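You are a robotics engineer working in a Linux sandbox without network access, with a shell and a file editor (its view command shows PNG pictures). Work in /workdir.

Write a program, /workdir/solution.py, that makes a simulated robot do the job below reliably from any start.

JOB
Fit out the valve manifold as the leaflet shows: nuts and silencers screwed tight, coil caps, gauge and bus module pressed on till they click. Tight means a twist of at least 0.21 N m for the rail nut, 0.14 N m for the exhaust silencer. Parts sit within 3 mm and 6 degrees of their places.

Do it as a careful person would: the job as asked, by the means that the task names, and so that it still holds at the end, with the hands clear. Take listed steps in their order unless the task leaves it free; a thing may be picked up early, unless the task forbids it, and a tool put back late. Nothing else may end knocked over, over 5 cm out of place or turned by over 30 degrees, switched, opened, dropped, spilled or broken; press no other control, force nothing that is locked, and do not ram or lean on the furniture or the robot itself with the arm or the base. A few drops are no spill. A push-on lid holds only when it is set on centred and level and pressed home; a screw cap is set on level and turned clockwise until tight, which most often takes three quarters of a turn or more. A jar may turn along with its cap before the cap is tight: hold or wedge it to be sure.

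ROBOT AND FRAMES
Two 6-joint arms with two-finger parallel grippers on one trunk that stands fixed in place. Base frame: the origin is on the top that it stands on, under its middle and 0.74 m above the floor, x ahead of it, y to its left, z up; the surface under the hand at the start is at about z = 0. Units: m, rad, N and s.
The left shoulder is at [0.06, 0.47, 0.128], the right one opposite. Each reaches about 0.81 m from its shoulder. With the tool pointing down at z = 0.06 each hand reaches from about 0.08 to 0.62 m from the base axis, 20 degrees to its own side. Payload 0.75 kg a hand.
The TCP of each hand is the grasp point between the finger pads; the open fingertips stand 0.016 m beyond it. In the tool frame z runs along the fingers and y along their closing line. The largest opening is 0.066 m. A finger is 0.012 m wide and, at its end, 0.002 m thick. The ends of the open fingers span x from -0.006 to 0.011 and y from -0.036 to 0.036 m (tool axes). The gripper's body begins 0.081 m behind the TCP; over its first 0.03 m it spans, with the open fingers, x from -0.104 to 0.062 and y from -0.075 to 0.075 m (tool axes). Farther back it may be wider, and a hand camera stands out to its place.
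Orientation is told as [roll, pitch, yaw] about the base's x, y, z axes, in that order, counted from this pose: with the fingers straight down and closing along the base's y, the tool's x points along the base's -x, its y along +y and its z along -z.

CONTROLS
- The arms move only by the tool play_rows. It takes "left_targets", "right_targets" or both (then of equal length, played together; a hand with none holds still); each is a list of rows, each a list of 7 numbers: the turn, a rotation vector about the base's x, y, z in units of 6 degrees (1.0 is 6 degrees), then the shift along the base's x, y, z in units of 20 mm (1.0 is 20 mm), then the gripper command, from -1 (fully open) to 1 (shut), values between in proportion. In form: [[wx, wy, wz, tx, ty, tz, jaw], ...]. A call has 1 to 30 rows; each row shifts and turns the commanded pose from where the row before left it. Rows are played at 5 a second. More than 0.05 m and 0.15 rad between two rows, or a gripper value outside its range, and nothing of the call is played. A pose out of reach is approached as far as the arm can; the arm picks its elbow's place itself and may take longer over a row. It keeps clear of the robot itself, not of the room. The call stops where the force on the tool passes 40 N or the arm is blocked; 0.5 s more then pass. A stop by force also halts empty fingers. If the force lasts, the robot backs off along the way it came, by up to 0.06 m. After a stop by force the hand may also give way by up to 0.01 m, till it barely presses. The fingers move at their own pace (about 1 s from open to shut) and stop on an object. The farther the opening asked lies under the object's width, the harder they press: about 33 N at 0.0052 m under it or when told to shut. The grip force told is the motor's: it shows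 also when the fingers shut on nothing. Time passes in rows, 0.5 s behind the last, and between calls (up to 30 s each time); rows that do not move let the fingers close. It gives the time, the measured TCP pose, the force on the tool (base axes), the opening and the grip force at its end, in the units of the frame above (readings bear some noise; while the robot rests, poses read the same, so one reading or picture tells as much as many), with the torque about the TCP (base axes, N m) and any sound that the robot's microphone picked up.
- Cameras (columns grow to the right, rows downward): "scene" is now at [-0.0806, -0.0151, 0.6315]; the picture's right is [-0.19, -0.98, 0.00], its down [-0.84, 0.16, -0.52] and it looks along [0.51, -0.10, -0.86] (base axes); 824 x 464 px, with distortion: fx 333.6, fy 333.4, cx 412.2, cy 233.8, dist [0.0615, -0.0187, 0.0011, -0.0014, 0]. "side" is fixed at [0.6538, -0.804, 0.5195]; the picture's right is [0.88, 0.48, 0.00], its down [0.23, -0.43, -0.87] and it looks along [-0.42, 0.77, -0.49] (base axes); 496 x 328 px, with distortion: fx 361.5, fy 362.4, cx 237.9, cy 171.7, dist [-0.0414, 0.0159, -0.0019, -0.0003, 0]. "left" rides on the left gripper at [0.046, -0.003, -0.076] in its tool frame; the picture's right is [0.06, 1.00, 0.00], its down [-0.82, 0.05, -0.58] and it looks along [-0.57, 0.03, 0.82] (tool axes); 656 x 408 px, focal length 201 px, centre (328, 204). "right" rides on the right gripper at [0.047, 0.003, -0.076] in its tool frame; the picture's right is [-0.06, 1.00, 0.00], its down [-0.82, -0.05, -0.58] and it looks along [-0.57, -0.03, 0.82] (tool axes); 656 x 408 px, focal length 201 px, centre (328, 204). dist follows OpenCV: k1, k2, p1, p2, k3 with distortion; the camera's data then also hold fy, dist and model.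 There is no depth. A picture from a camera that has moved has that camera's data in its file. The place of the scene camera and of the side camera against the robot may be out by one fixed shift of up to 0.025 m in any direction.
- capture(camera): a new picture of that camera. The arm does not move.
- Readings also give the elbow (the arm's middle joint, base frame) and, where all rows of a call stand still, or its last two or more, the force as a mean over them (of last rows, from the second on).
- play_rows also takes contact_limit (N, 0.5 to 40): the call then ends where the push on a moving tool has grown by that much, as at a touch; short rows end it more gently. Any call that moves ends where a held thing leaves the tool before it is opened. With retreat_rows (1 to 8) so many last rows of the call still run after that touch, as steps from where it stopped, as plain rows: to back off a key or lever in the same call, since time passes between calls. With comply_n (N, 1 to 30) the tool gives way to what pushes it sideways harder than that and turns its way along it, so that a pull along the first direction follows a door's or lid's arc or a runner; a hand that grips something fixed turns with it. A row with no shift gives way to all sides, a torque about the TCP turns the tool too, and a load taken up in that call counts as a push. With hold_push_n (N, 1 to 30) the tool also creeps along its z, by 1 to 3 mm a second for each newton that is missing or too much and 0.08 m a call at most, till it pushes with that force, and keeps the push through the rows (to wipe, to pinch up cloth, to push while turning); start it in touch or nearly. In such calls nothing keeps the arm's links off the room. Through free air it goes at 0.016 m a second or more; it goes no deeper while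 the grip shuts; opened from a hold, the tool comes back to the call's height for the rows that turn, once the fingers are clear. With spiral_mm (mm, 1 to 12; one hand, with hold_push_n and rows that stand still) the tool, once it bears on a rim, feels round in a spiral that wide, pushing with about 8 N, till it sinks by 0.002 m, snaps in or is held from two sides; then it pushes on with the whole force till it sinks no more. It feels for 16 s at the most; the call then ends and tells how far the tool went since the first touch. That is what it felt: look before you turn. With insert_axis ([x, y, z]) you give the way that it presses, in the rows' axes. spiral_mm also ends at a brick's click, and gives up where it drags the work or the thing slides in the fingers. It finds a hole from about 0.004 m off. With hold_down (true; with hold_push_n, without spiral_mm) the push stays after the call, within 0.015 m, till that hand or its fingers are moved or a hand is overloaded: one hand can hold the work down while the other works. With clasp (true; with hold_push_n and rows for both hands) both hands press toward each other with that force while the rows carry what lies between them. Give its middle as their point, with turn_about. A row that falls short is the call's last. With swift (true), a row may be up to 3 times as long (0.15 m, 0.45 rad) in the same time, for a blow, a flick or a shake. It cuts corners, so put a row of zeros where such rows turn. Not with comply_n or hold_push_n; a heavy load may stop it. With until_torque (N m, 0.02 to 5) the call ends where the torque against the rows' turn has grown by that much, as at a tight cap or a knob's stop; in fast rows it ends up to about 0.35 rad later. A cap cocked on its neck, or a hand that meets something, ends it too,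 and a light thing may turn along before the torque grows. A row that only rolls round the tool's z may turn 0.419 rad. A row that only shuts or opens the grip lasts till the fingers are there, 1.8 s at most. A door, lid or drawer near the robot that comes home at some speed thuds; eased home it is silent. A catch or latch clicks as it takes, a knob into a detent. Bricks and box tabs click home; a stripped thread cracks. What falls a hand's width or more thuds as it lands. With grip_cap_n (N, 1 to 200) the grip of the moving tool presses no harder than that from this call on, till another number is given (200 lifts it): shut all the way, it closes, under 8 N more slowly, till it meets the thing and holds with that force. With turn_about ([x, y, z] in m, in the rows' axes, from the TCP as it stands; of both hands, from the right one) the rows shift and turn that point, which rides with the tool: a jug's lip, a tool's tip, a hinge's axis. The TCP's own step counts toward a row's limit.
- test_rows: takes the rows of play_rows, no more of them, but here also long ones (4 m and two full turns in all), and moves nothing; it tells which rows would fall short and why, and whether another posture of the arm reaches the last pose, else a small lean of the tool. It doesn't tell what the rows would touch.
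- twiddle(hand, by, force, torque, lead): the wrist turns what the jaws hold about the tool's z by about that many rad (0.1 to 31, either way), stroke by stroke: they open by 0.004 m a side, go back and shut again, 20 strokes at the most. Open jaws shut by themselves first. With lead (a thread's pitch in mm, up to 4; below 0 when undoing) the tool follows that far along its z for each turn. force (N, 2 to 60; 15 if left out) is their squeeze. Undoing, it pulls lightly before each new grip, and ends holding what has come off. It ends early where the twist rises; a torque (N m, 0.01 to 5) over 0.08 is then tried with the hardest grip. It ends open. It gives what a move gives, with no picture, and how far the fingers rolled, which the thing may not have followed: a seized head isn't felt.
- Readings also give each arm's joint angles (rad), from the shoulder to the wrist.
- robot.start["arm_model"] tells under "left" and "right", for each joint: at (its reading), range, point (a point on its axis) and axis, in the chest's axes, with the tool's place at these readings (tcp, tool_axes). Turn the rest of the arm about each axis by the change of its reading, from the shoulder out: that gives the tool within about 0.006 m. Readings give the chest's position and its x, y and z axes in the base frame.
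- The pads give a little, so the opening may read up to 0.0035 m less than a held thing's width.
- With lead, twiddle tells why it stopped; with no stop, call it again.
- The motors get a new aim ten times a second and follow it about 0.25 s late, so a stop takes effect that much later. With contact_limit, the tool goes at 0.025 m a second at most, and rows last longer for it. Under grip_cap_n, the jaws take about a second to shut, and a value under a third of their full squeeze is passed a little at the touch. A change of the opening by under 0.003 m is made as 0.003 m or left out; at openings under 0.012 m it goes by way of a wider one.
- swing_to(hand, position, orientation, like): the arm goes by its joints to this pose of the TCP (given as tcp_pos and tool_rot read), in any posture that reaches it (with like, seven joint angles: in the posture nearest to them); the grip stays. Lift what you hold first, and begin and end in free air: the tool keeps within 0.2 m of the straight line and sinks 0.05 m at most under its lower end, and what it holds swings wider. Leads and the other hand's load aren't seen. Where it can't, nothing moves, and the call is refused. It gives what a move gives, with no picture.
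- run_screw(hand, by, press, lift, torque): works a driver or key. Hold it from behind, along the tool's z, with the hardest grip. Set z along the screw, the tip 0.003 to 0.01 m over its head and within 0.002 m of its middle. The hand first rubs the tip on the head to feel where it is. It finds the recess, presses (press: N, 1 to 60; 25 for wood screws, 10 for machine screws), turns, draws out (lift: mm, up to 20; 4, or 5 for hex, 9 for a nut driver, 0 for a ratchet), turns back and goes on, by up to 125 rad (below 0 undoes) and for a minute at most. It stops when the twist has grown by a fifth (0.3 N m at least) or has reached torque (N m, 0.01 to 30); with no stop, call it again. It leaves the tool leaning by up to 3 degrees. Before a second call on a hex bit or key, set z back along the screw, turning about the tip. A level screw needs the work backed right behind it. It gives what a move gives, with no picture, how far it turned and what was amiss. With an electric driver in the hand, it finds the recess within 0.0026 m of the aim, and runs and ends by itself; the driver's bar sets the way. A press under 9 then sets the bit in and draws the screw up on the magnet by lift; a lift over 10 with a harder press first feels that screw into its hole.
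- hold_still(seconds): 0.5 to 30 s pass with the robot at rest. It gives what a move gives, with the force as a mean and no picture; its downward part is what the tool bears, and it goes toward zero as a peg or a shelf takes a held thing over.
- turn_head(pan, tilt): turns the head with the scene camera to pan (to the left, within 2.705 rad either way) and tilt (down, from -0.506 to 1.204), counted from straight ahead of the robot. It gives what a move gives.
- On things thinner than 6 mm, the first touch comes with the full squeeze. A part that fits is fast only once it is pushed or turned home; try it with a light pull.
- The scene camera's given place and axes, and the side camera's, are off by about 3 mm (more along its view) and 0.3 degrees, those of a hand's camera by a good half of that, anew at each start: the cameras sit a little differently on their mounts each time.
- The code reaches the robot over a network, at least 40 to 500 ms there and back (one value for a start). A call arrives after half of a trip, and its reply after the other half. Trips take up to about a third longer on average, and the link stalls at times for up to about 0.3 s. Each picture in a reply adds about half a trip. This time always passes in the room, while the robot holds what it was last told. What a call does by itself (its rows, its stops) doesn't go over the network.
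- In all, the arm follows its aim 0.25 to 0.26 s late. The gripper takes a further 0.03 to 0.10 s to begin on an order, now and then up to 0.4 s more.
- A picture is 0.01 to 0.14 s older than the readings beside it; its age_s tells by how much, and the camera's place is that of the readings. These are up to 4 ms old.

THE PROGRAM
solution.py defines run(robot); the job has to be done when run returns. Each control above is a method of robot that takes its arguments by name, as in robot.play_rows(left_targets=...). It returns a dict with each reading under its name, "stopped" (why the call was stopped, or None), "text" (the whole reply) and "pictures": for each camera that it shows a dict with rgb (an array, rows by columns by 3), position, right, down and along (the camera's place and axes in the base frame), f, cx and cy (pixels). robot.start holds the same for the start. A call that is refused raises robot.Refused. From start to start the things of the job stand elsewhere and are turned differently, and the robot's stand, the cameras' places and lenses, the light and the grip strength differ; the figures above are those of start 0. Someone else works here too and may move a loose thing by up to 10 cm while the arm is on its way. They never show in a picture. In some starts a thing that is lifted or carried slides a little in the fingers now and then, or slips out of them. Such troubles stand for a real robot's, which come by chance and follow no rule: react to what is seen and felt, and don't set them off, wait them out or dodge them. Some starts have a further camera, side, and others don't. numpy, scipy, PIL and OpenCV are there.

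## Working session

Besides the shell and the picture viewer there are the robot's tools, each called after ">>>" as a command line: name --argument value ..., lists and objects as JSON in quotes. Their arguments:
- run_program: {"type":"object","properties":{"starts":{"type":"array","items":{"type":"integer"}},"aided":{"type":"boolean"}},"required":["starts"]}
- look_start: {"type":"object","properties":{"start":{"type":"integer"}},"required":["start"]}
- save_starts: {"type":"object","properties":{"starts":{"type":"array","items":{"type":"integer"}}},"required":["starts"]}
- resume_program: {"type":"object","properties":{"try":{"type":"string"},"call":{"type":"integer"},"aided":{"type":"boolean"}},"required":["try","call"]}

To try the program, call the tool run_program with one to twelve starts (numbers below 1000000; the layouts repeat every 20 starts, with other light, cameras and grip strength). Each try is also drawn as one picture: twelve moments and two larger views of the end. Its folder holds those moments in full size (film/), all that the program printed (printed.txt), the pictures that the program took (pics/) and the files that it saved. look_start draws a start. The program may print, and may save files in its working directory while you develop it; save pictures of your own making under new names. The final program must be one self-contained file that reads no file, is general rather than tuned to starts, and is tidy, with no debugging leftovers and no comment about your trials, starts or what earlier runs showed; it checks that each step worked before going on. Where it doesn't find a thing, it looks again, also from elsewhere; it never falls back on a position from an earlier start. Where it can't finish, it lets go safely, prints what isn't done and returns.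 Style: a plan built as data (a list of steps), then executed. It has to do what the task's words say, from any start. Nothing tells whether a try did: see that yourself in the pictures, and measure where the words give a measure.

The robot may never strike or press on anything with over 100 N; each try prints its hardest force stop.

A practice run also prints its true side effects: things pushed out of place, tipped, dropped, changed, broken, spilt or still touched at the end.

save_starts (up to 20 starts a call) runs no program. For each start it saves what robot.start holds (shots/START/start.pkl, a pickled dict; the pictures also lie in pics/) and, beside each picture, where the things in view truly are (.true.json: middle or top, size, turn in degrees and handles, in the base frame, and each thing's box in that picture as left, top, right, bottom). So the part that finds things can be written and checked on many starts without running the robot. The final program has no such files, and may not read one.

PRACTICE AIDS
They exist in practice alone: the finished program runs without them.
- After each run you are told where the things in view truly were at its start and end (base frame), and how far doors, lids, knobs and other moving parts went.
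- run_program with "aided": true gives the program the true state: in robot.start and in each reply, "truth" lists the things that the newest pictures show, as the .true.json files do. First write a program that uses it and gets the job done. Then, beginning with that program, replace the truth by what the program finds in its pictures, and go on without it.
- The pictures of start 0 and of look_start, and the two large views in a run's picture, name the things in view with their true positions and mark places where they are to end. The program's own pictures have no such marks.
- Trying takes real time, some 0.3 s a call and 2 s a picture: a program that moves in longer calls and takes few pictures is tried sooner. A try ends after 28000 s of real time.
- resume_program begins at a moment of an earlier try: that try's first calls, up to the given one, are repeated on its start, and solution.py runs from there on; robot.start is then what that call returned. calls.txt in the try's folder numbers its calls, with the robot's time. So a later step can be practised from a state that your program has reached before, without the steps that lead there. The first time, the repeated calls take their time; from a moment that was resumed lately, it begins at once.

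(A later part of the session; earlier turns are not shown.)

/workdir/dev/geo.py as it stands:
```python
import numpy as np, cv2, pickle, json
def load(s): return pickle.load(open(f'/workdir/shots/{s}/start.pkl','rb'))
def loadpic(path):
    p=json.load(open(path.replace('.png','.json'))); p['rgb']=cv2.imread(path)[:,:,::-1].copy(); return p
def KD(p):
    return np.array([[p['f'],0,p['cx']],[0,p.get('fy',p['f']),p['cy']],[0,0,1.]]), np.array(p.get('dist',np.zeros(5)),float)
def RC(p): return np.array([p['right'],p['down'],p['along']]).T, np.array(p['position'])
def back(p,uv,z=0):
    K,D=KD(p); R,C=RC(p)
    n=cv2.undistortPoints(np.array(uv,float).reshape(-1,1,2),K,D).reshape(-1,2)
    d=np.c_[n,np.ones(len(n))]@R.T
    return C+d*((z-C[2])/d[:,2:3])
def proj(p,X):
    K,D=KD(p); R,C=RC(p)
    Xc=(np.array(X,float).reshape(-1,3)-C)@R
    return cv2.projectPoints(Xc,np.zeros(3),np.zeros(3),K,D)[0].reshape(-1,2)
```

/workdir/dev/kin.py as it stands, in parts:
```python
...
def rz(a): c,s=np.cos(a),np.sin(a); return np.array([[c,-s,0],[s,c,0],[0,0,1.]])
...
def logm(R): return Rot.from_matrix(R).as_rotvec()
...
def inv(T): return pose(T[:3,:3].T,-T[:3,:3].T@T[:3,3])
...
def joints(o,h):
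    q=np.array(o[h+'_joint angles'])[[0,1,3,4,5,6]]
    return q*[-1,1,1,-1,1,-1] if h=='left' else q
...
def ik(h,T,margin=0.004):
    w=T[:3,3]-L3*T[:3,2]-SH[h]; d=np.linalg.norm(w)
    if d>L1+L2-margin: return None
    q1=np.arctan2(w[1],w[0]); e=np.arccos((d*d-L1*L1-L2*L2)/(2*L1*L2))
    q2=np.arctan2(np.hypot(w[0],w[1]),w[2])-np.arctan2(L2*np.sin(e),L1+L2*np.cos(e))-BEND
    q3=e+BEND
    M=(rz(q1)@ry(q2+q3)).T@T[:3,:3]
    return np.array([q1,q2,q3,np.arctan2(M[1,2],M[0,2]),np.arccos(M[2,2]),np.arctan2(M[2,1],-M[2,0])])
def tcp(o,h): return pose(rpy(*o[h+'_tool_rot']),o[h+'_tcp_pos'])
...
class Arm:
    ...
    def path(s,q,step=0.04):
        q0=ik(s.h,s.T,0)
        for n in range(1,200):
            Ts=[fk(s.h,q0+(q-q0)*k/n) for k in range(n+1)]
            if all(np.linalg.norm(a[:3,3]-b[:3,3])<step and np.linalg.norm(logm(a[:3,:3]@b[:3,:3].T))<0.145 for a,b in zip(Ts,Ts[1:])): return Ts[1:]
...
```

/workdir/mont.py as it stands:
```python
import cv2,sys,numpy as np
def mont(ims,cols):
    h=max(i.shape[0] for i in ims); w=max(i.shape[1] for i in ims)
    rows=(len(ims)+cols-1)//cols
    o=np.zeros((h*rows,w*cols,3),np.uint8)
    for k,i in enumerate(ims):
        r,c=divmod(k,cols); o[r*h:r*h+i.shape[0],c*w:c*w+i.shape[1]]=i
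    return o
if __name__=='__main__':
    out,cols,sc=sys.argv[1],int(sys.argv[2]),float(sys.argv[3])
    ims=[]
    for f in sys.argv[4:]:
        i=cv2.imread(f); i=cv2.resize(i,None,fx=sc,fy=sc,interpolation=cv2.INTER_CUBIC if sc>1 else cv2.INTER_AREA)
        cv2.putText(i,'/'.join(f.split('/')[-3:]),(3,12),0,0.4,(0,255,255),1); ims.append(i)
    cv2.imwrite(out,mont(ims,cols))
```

```bash
cd /workdir/dev; python3 -c "
from kin import *
import sys; sys.path.append('..')
from mont import mont
L=pickle.load(open(f'../runs/005_start2/log.pkl','rb'))
for k,e in enumerate(L):
    if e[0]=='move' and e[4]['stopped']: print(k,e[2][:3,3],ik('left',e[2]),joints(e[4],'left'),e[4]['left_elbow'],e[4]['left_tcp_pos'])
np.set_printoptions(precision=1,suppress=True,linewidth=200)
q0=None
for k,e in enumerate([e for e in L if e[0]=='ramp'][:36]):
    if k%36==0: q0=e[1]
    print((e[1]-q0)*1e3,(ik('right',e[3])-e[1])*1e3,(e[4]-e[1])*1e3,e[5],e[2])
P=[e for e in L if e[0]=='pic' and e[6]=='grip']
cv2.imwrite('../v/a.png',mont([e[5]['rgb'][:260,:,::-1] for e in P],2))
"
```

```text
91 [0.3822 0.0721 0.075 ] [-0.8902  0.6041  1.1899  0.      1.3477  0.772 ] [-0.794  0.419  1.73  -0.154  0.819  0.723] [0.184, 0.344, 0.378] [0.3689, 0.1241, 0.0185]
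93 [0.404  0.0908 0.075 ] [-0.8341  0.6041  1.1899  0.      1.3477 -0.772 ] [-0.838  0.391  1.766  0.012  0.836  0.148] [0.173, 0.3441, 0.3829] [0.3615, 0.1376, 0.0191]
[0. 0. 0. 0. 0. 0.] [   -6.5   -64.8   169.1    11.6  -345.9 -2983.7] [   -6.4   -65.4   167.6    10.   -343.8 -2983.4] [-9.3, -16.9, -2.9] 329.8
[ 2.  6. -4.  2.  2.  2.] [   -7.4   -62.3   164.2     9.3  -347.5 -2984.6] [   -6.4   -62.4   162.6     8.   -345.8 -2985.4] [-10.9, -20.1, -4.7] 330.9
[ 4. 12. -8.  4.  4.  4.] [   -5.5   -64.6   167.1     7.5  -349.6 -2982.4] [   -5.4   -64.4   166.6     6.   -347.8 -2982.4] [-9.9, -18.5, -3.1] 332.0
[  6.  18. -12.   6.   6.   6.] [   -4.9   -53.1   146.5     5.6  -330.2 -2980.5] [   -5.4   -53.4   147.6     6.   -331.8 -2982.4] [-5.8, -10.8, -1.1] 333.2
[  8.  24. -16.   8.   8.   8.] [   -3.7   -58.    148.6     3.8  -336.5 -2979.8] [   -3.4   -59.4   151.6     4.   -339.8 -2981.4] [0.1, -1.6, 2.8] 334.3
[ 10.  30. -20.  10.  10.  10.] [   -4.6   -56.6   152.5     5.1  -334.  -2982.5] [   -4.4   -56.4   152.6     4.   -334.8 -2983.4] [-8.5, -13.6, -1.4] 335.4
[  8.  24. -16.   8.   8.   8.] [   -2.3   -50.2   147.4     7.   -331.3 -2980.1] [   -2.4   -50.4   148.6     6.   -332.8 -2979.4] [-6.2, -9.3, -1.5] 336.5
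[  6.  18. -12.   6.   6.   6.] [   -0.3   -44.2   145.6     9.   -336.8 -2978.5] [   -0.4   -44.4   144.6     9.   -335.8 -2979.4] [5.3, 9.6, 3.2] 337.6
[ 4. 12. -8.  4.  4.  4.] [   -0.4   -39.8   143.     11.9  -334.6 -2980.9] [   -1.4   -38.4   140.6    11.   -333.8 -2980.4] [0.6, 3.0, -0.8] 338.6
[ 2.  6. -4.  2.  2.  2.] [    0.8   -30.8   139.     12.4  -334.1 -2979.3] [    0.6   -32.4   141.6    10.   -336.8 -2978.4] [6.9, 14.5, 1.9] 339.7
[0. 0. 0. 0. 0. 0.] [    1.    -26.5   137.6    12.8  -333.7 -2979. ] [    0.6   -26.4   137.6    12.   -334.8 -2980.4] [8.2, 15.3, 1.8] 340.8
[-2. -6.  4. -2. -2. -2.] [   -1.1   -21.9   138.5    13.1  -333.  -2982.7] [   -0.4   -20.4   136.6    12.   -332.8 -2983.4] [12.7, 21.2, 2.7] 342.0
[ -4. -12.   8.  -4.  -4.  -4.] [    0.8   -16.3   139.1    10.4  -334.9 -2979.9] [    1.6   -16.4   138.6    11.   -334.8 -2981.4] [3.3, 7.4, -3.8] 343.1
[ -6. -18.  12.  -6.  -6.  -6.] [   -0.3   -15.7   137.1    12.6  -336.1 -2981.6] [   -0.4   -15.4   137.6    13.   -335.8 -2983.4] [12.8, 22.7, 1.4] 344.2
[ -8. -24.  16.  -8.  -8.  -8.] [   -0.3   -11.9   134.4    15.5  -334.  -2981.9] [    0.6   -11.4   133.6    15.   -333.8 -2982.4] [7.4, 15.5, -2.4] 345.2
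[-10. -30.  20. -10. -10. -10.] [    1.7   -13.4   133.8    11.9  -332.5 -2981.2] [    2.6   -12.4   133.6    11.   -331.8 -2980.4] [12.0, 22.5, 1.2] 346.3
[-12. -36.  24. -12. -12. -12.] [    1.1   -18.2   141.     13.3  -338.8 -2981.3] [    0.6   -16.4   139.6    13.   -338.8 -2982.4] [12.7, 22.3, 2.5] 347.4
[-14. -42.  28. -14. -14. -14.] [    0.6   -13.6   135.7    14.4  -335.7 -2981.8] [    0.6   -14.4   135.6    15.   -336.8 -2983.4] [11.1, 19.1, 0.0] 348.4
[-12. -36.  24. -12. -12. -12.] [   -1.7   -20.7   141.5    12.5  -338.4 -2984.1] [   -2.4   -22.4   141.6    13.   -338.8 -2985.4] [12.4, 20.1, 3.2] 349.5
[-10. -30.  20. -10. -10. -10.] [   -4.    -27.    146.     12.7  -343.9 -2985.1] [   -3.4   -28.4   147.6    11.   -343.8 -2985.4] [11.4, 17.0, 2.5] 350.6
[ -8. -24.  16.  -8.  -8.  -8.] [   -4.6   -35.    152.3    10.5  -340.8 -2986.3] [   -5.4   -34.4   151.6     9.   -340.8 -2986.4] [-3.1, -7.5, -4.9] 351.6
[ -6. -18.  12.  -6.  -6.  -6.] [   -4.6   -39.3   151.9     8.9  -339.8 -2986.3] [   -3.4   -40.4   153.6     7.   -340.8 -2986.4] [-3.6, -7.0, -3.8] 352.7
[ -4. -12.   8.  -4.  -4.  -4.] [   -4.1   -47.3   158.6     6.6  -344.4 -2983.8] [   -3.4   -46.4   155.6     5.   -342.8 -2985.4] [-6.1, -11.0, -4.3] 353.7
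[-2. -6.  4. -2. -2. -2.] [   -6.5   -52.    156.6    12.2  -343.2 -2987.7] [   -5.4   -52.4   156.6     9.   -341.8 -2987.4] [-9.9, -16.2, -4.4] 354.8
[0. 0. 0. 0. 0. 0.] [   -6.3   -57.7   156.      9.6  -340.9 -2987.3] [   -6.4   -56.4   153.6     8.   -339.8 -2987.4] [-11.4, -19.4, -4.6] 355.9
[ 2.  6. -4.  2.  2.  2.] [   -4.8   -61.6   157.3     7.7  -342.  -2985.6] [   -4.4   -60.4   155.6     6.   -340.8 -2984.4] [-5.3, -10.4, 0.8] 356.9
[ 4. 12. -8.  4.  4.  4.] [   -6.6   -59.6   156.4    12.7  -341.1 -2986.2] [   -6.4   -61.4   157.6    11.   -343.8 -2986.4] [-9.6, -16.4, -3.7] 358.0
[  6.  18. -12.   6.   6.   6.] [   -3.5   -59.1   157.8     8.7  -339.9 -2982.2] [   -3.4   -60.4   159.6     8.   -342.8 -2982.4] [-11.5, -20.6, -4.1] 359.1
[  8.  24. -16.   8.   8.   8.] [   -2.7   -62.7   161.      6.1  -343.5 -2981.2] [   -2.4   -62.4   160.6     4.   -344.8 -2981.4] [-8.2, -15.4, -1.5] 360.2
[ 10.  30. -20.  10.  10.  10.] [   -3.1   -65.6   162.4     4.7  -345.6 -2981.7] [   -4.4   -67.4   164.6     4.   -346.8 -2981.4] [-7.7, -13.7, -0.5] 361.3
[  8.  24. -16.   8.   8.   8.] [   -0.    -57.5   156.1     5.6  -341.6 -2978.2] [   -0.4   -59.4   158.6     6.   -344.8 -2979.4] [-10.5, -17.6, -3.4] 362.4
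[  6.  18. -12.   6.   6.   6.] [    1.3   -52.1   150.6     9.8  -335.8 -2979.2] [    1.6   -53.4   151.6     8.   -335.8 -2979.4] [-10.1, -15.0, -3.5] 363.6
[ 4. 12. -8.  4.  4.  4.] [    0.9   -45.5   146.3    10.8  -330.3 -2979.2] [    0.6   -45.4   147.6    11.   -329.8 -2980.4] [-9.8, -15.4, -4.4] 364.7
[ 2.  6. -4.  2.  2.  2.] [    1.9   -39.7   141.1    10.6  -333.4 -2980.3] [    2.6   -39.4   141.6    10.   -334.8 -2980.4] [6.2, 9.4, 3.0] 365.7
[0. 0. 0. 0. 0. 0.] [    0.1   -34.    138.5    13.5  -332.3 -2982.4] [    0.6   -35.4   139.6    12.   -332.8 -2982.4] [4.2, 7.4, 1.9] 366.8
[-2. -6.  4. -2. -2. -2.] [    1.2   -27.8   134.1    12.1  -330.3 -2979.6] [    0.6   -29.4   135.6    10.   -330.8 -2980.4] [8.1, 15.0, 2.0] 367.9
```

View /workdir/v/a.png

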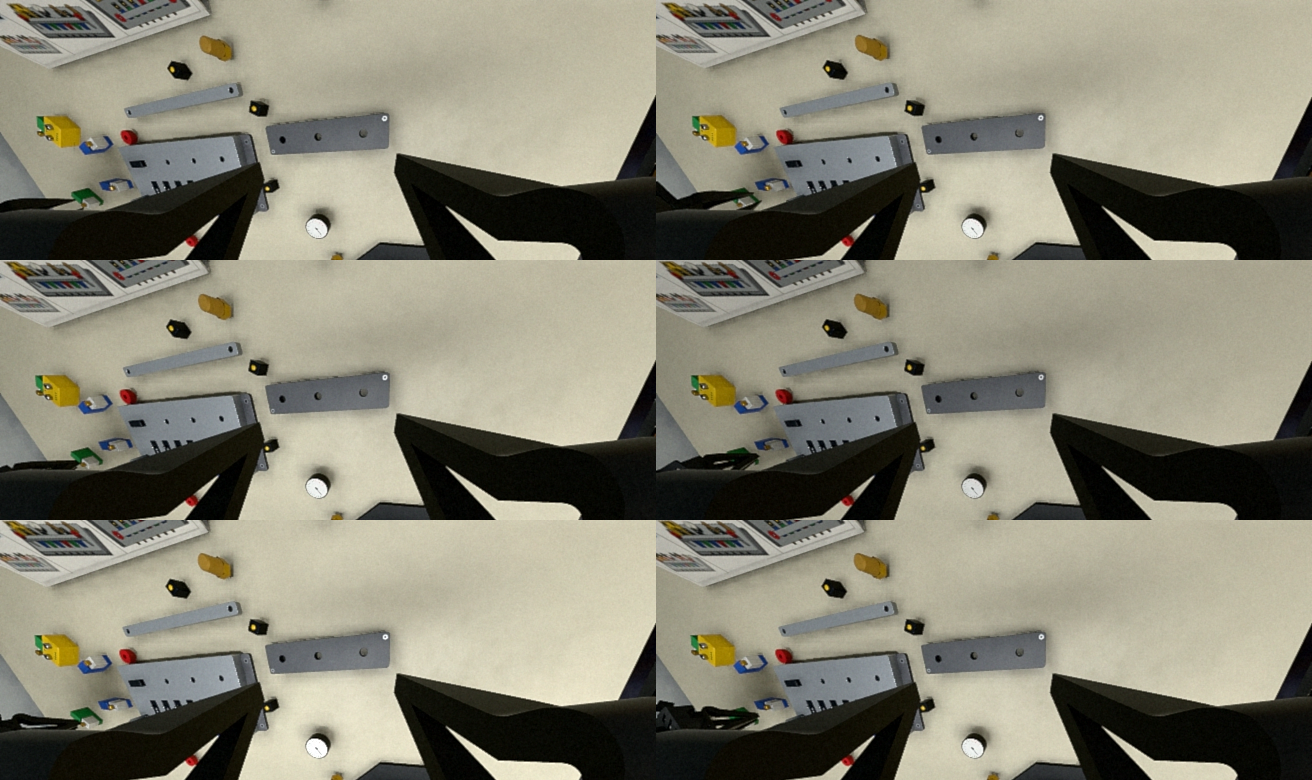

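```bash
cd /workdir/dev; python3 -c "
from kin import *
L=pickle.load(open(f'../runs/005_start2/log.pkl','rb'))
n={'left':0,'right':0};prev={}
for k,e in enumerate(L):
    if e[0]=='move':
        h=e[1];T=tcp(e[4],h)
        if (np.linalg.norm(T[:3,3]-e[2][:3,3])>0.025 or np.linalg.norm(logm(T[:3,:3]@e[2][:3,:3].T))>0.1) and n[h]<1:
            n[h]+=1; print(k,h,e[4]['clock'],'prev',prev[h][2][:3,3],ik(h,prev[h][2]),'cmd',e[2][:3,3],ik(h,e[2]),joints(e[4],h)); print(e[4]['text'][:200],'...',e[4]['text'][-300:])
        prev[h]=e
"; grep -v "play_rows$\|capture$" ../runs/005_start2/calls.txt
```

```text
35 left 75.9 prev [0.2411 0.3924 0.075 ] [-0.4049 -0.397   2.5029  0.      1.0357 -2.2242] cmd [0.1226 0.3726 0.09  ] [-1.6804 -0.7466  2.7097  0.3838  1.3428  2.6647] [-1.059 -0.586  2.59   0.185  1.234  0.356]
clock: 75.9
left_tcp_pos: [0.158, 0.3664, 0.0893]
left_tool_rot: [0.124, 0.154, -1.477]
left_contact_force: [7.7, -9.4, -1.3]
left_ft_torque: [-0.34, -0.07, -0.01]
left_opening: 0.0661
left_finger_for ... right_joint angles: [-0.01, -0.389, 0.0, 1.871, 0.007, 1.669, -0.01]
right_elbow: [0.001, -0.4691, 0.4281]
left joints allow a turn about the tool's z of: [0.0, -1.222]
chest position: [0.0001, 0.0, 0.1279]
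chest axes: [[1.0, 0.0, 0.0], [0.0, 1.0, 0.0], [0.0, 0.0, 1.0]]
head pan, tilt: [0.117, 1.15]
133 right 283.0 prev [ 0.181  -0.3148  0.075 ] [ 0.9085 -0.3979  2.5036  0.      1.0359 -2.2241] cmd [ 0.1699 -0.4345  0.09  ] [-0.3689 -0.747   2.7099  0.3834  1.3437  2.6631] [ 0.213 -0.571  2.594  0.202  1.225  0.284]
clock: 283.0
left_tcp_pos: [0.2603, 0.5145, 0.1991]
left_tool_rot: [0.024, -0.166, -0.93]
left_contact_force: [1.4, 0.9, -1.2]
left_ft_torque: [0.02, 0.01, -0.01]
left_opening: 0.0661
left_finger_forc ... 002 m and 0.14 rad)
right joints allow a turn about the tool's z of: [0.0, -1.222]
chest position: [0.0001, 0.0, 0.1279]
chest axes: [[1.0, 0.0, 0.0], [0.0, 1.0, 0.0], [0.0, 0.0, 1.0]]
head pan, tilt: [0.117, 1.15]
hardest press of base, trunk or arm so far: 47 N
stops so far: 3, the hardest at 62 N
```

View /workdir/runs/005_start2/film.png

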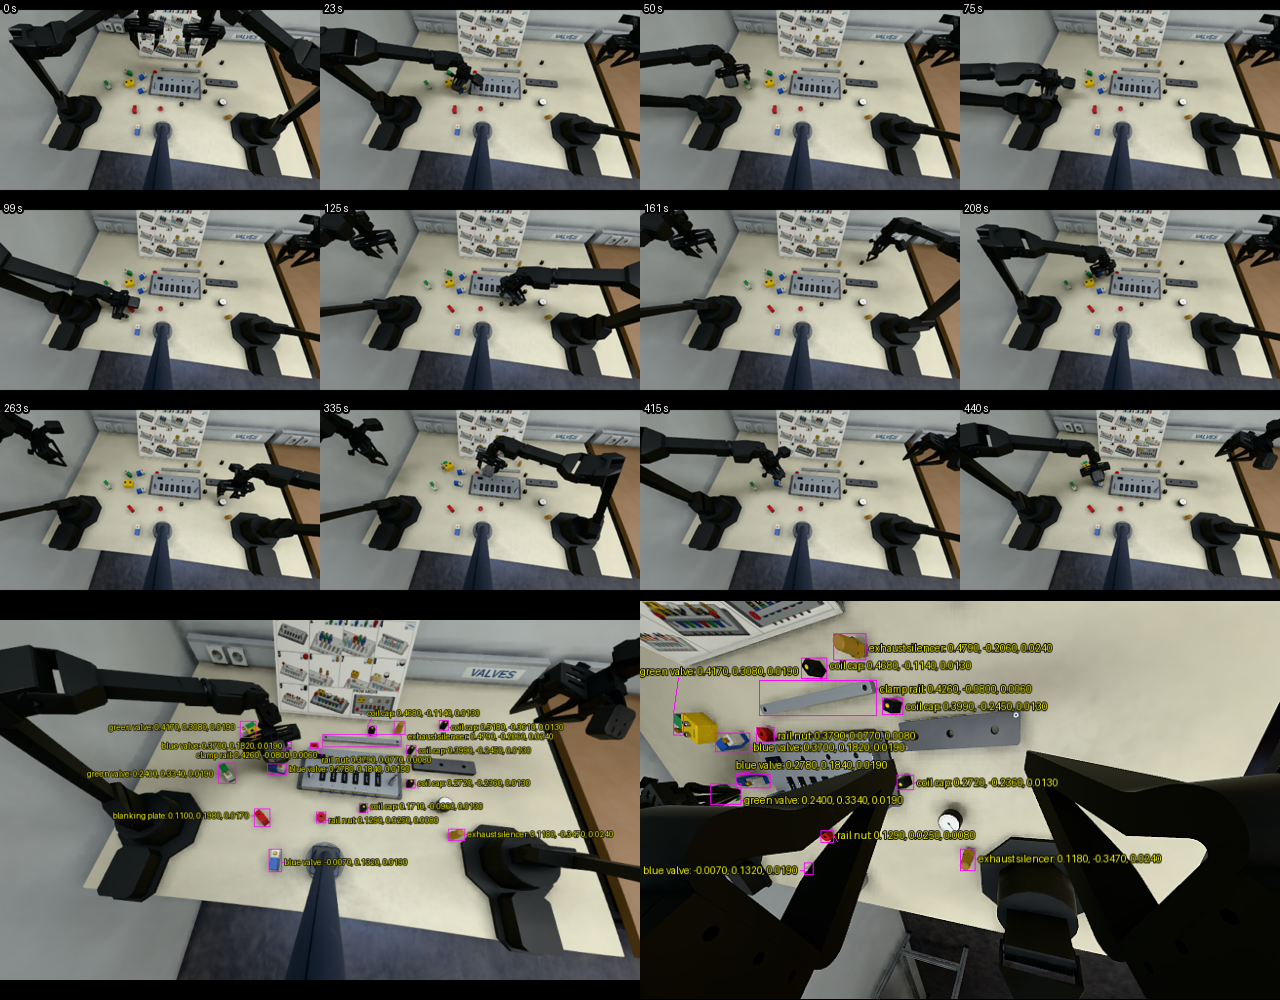

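```bash
cd /workdir/dev; cat > crops.py <<'E'
from kin import *
from geo import *
import sys; sys.path.append('..')
from mont import mont
def virt(p,X,size=200,span=0.085):
    R,C=RC(p);K,D=KD(p);d=np.array(X)-C;dist=np.linalg.norm(d);z=d/dist
    x=np.cross(z,[0,0,1]);x/=np.linalg.norm(x);y=np.cross(z,x)
    f=size*dist/span;Kv=np.array([[f,0,size/2],[0,f,size/2],[0,0,1]])
    H=K@R.T@np.array([x,y,z]).T@np.linalg.inv(Kv)
    return cv2.warpPerspective(p['rgb'][:,:,::-1].copy(),H,(size,size),flags=cv2.WARP_INVERSE_MAP|cv2.INTER_CUBIC)
if __name__=='__main__':
  L=pickle.load(open(f'../runs/005_start2/log.pkl','rb'))
  T=json.load(open('../shots/2/pics/000_scene.true.json'))['things']
  ims=[]
  for name,X in (('blue valve0',T[0]['centre']),('coil cap8',T[8]['centre']),('exhaust silencer15',T[15]['centre']),('gauge',[0.201,-0.315,0.02])):
    P=[e for e in L if e[0]=='pic' and e[6]==name]
    ims+=[virt(e[5],X,230,0.1 if 'valve' in name else 0.085) for e in P][:(2 if name=='gauge' else 4 if 'cap' in name else 8 if 'valve' in name else 7)]
  cv2.imwrite('../v/a.png',mont(ims,7))
E
python3 crops.py
```

```text
(no output)
```

View /workdir/v/a.png

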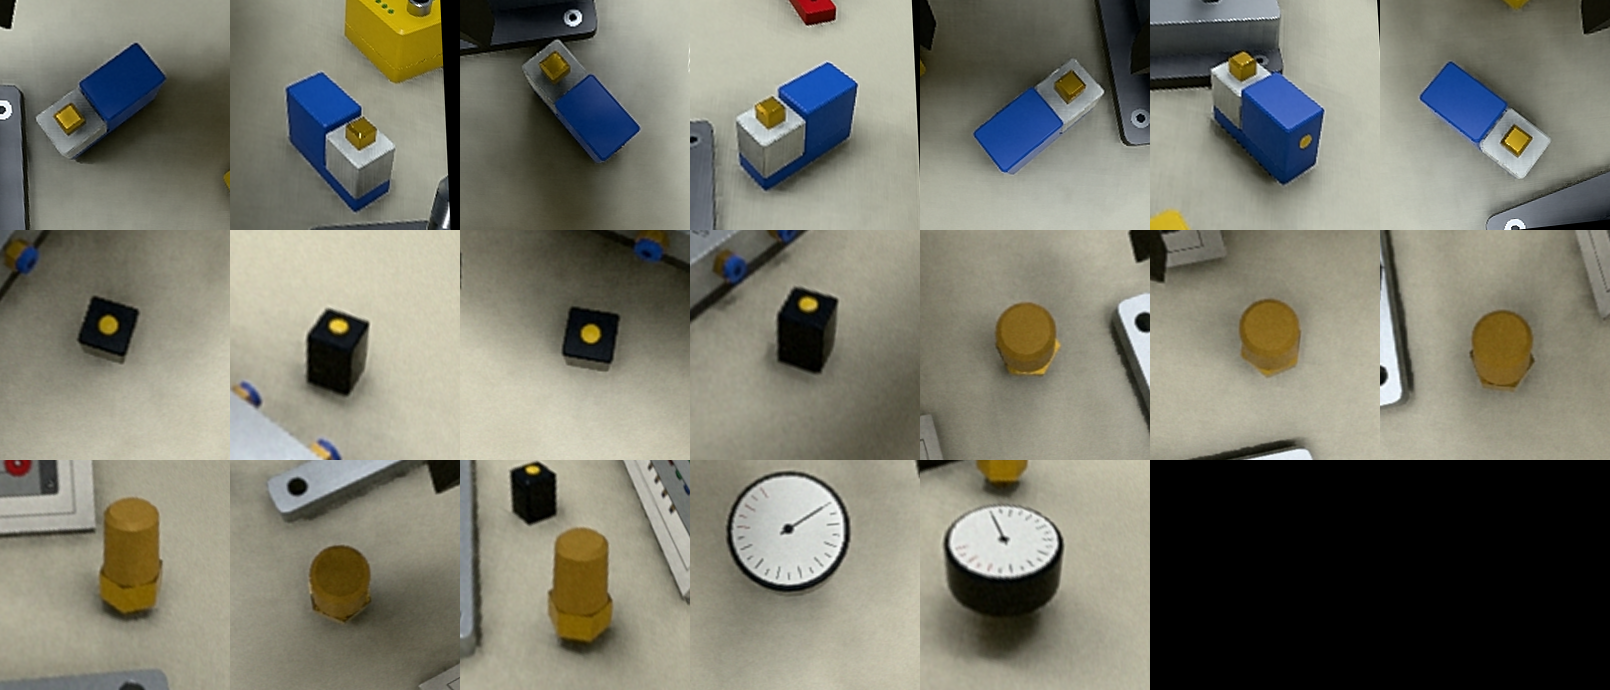

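```bash
cd /workdir/dev; python3 -c "
from kin import *
from geo import *
from scipy.optimize import least_squares
import itertools
np.set_printoptions(precision=1,suppress=True,linewidth=200)
def boxes(p,T):
    out=[]
    for t in T:
        X=np.array(list(itertools.product((-.5,.5),repeat=3)))*t['size']@rz(np.radians(t['yaw'])).T+t['centre']
        uv=proj(p,X);out.append(np.r_[uv.min(0),uv.max(0)]-t['box'])
    return np.array(out)
for s in range(0,20,2):
    p=load(s)['pictures']['scene']
    T=[t for t in json.load(open(f'../shots/{s}/pics/000_scene.true.json'))['things'] if 'box' in t and t['name'] in('coil cap','blue valve','green valve','clamp rail')]
    def f(x):
        q=dict(p);q['position']=p['position']+x[:3];b=boxes(q,T);return ((b[:,:2]+b[:,2:])/2).ravel()
    r=least_squares(f,np.zeros(3),loss='soft_l1');print(s,r.x*1e3,r.fun.std())
p=load(19)['pictures']['scene']
u,v=np.meshgrid(np.arange(-.2,.45,.0005),np.arange(.12,-.12,-.0005))
X=np.stack([.244+v,-.009-u,0*u+.03],-1)
uv=proj(p,X).reshape(*u.shape,2).astype(np.float32)
im=cv2.remap(p['rgb'][:,:,::-1].copy(),uv[...,0],uv[...,1],cv2.INTER_CUBIC)
cv2.imwrite('../v/a.png',im)
"
```

```text
0 [-2.  -2.5 -5.4] 0.8597955352656869
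2 [ 2.4 -5.7 -7.1] 0.39940279353062474
4 [-7.9  4.6 -8.2] 0.7206100058034038
6 [-10.8   4.7  -4.2] 0.4144682284353797
8 [-8.8  9.3 -8.8] 0.5948164199755819
10 [-8.7  1.5 -2.3] 0.7093695118294329
12 [  1.3  -8.1 -10.9] 0.5091316376891409
14 [-0.3 -0.1 -4.9] 0.9313486664238939
16 [ 5.1  7.4 -1.4] 0.366247837502632
18 [-11.2  -5.8  -0.6] 0.631672525105669
```

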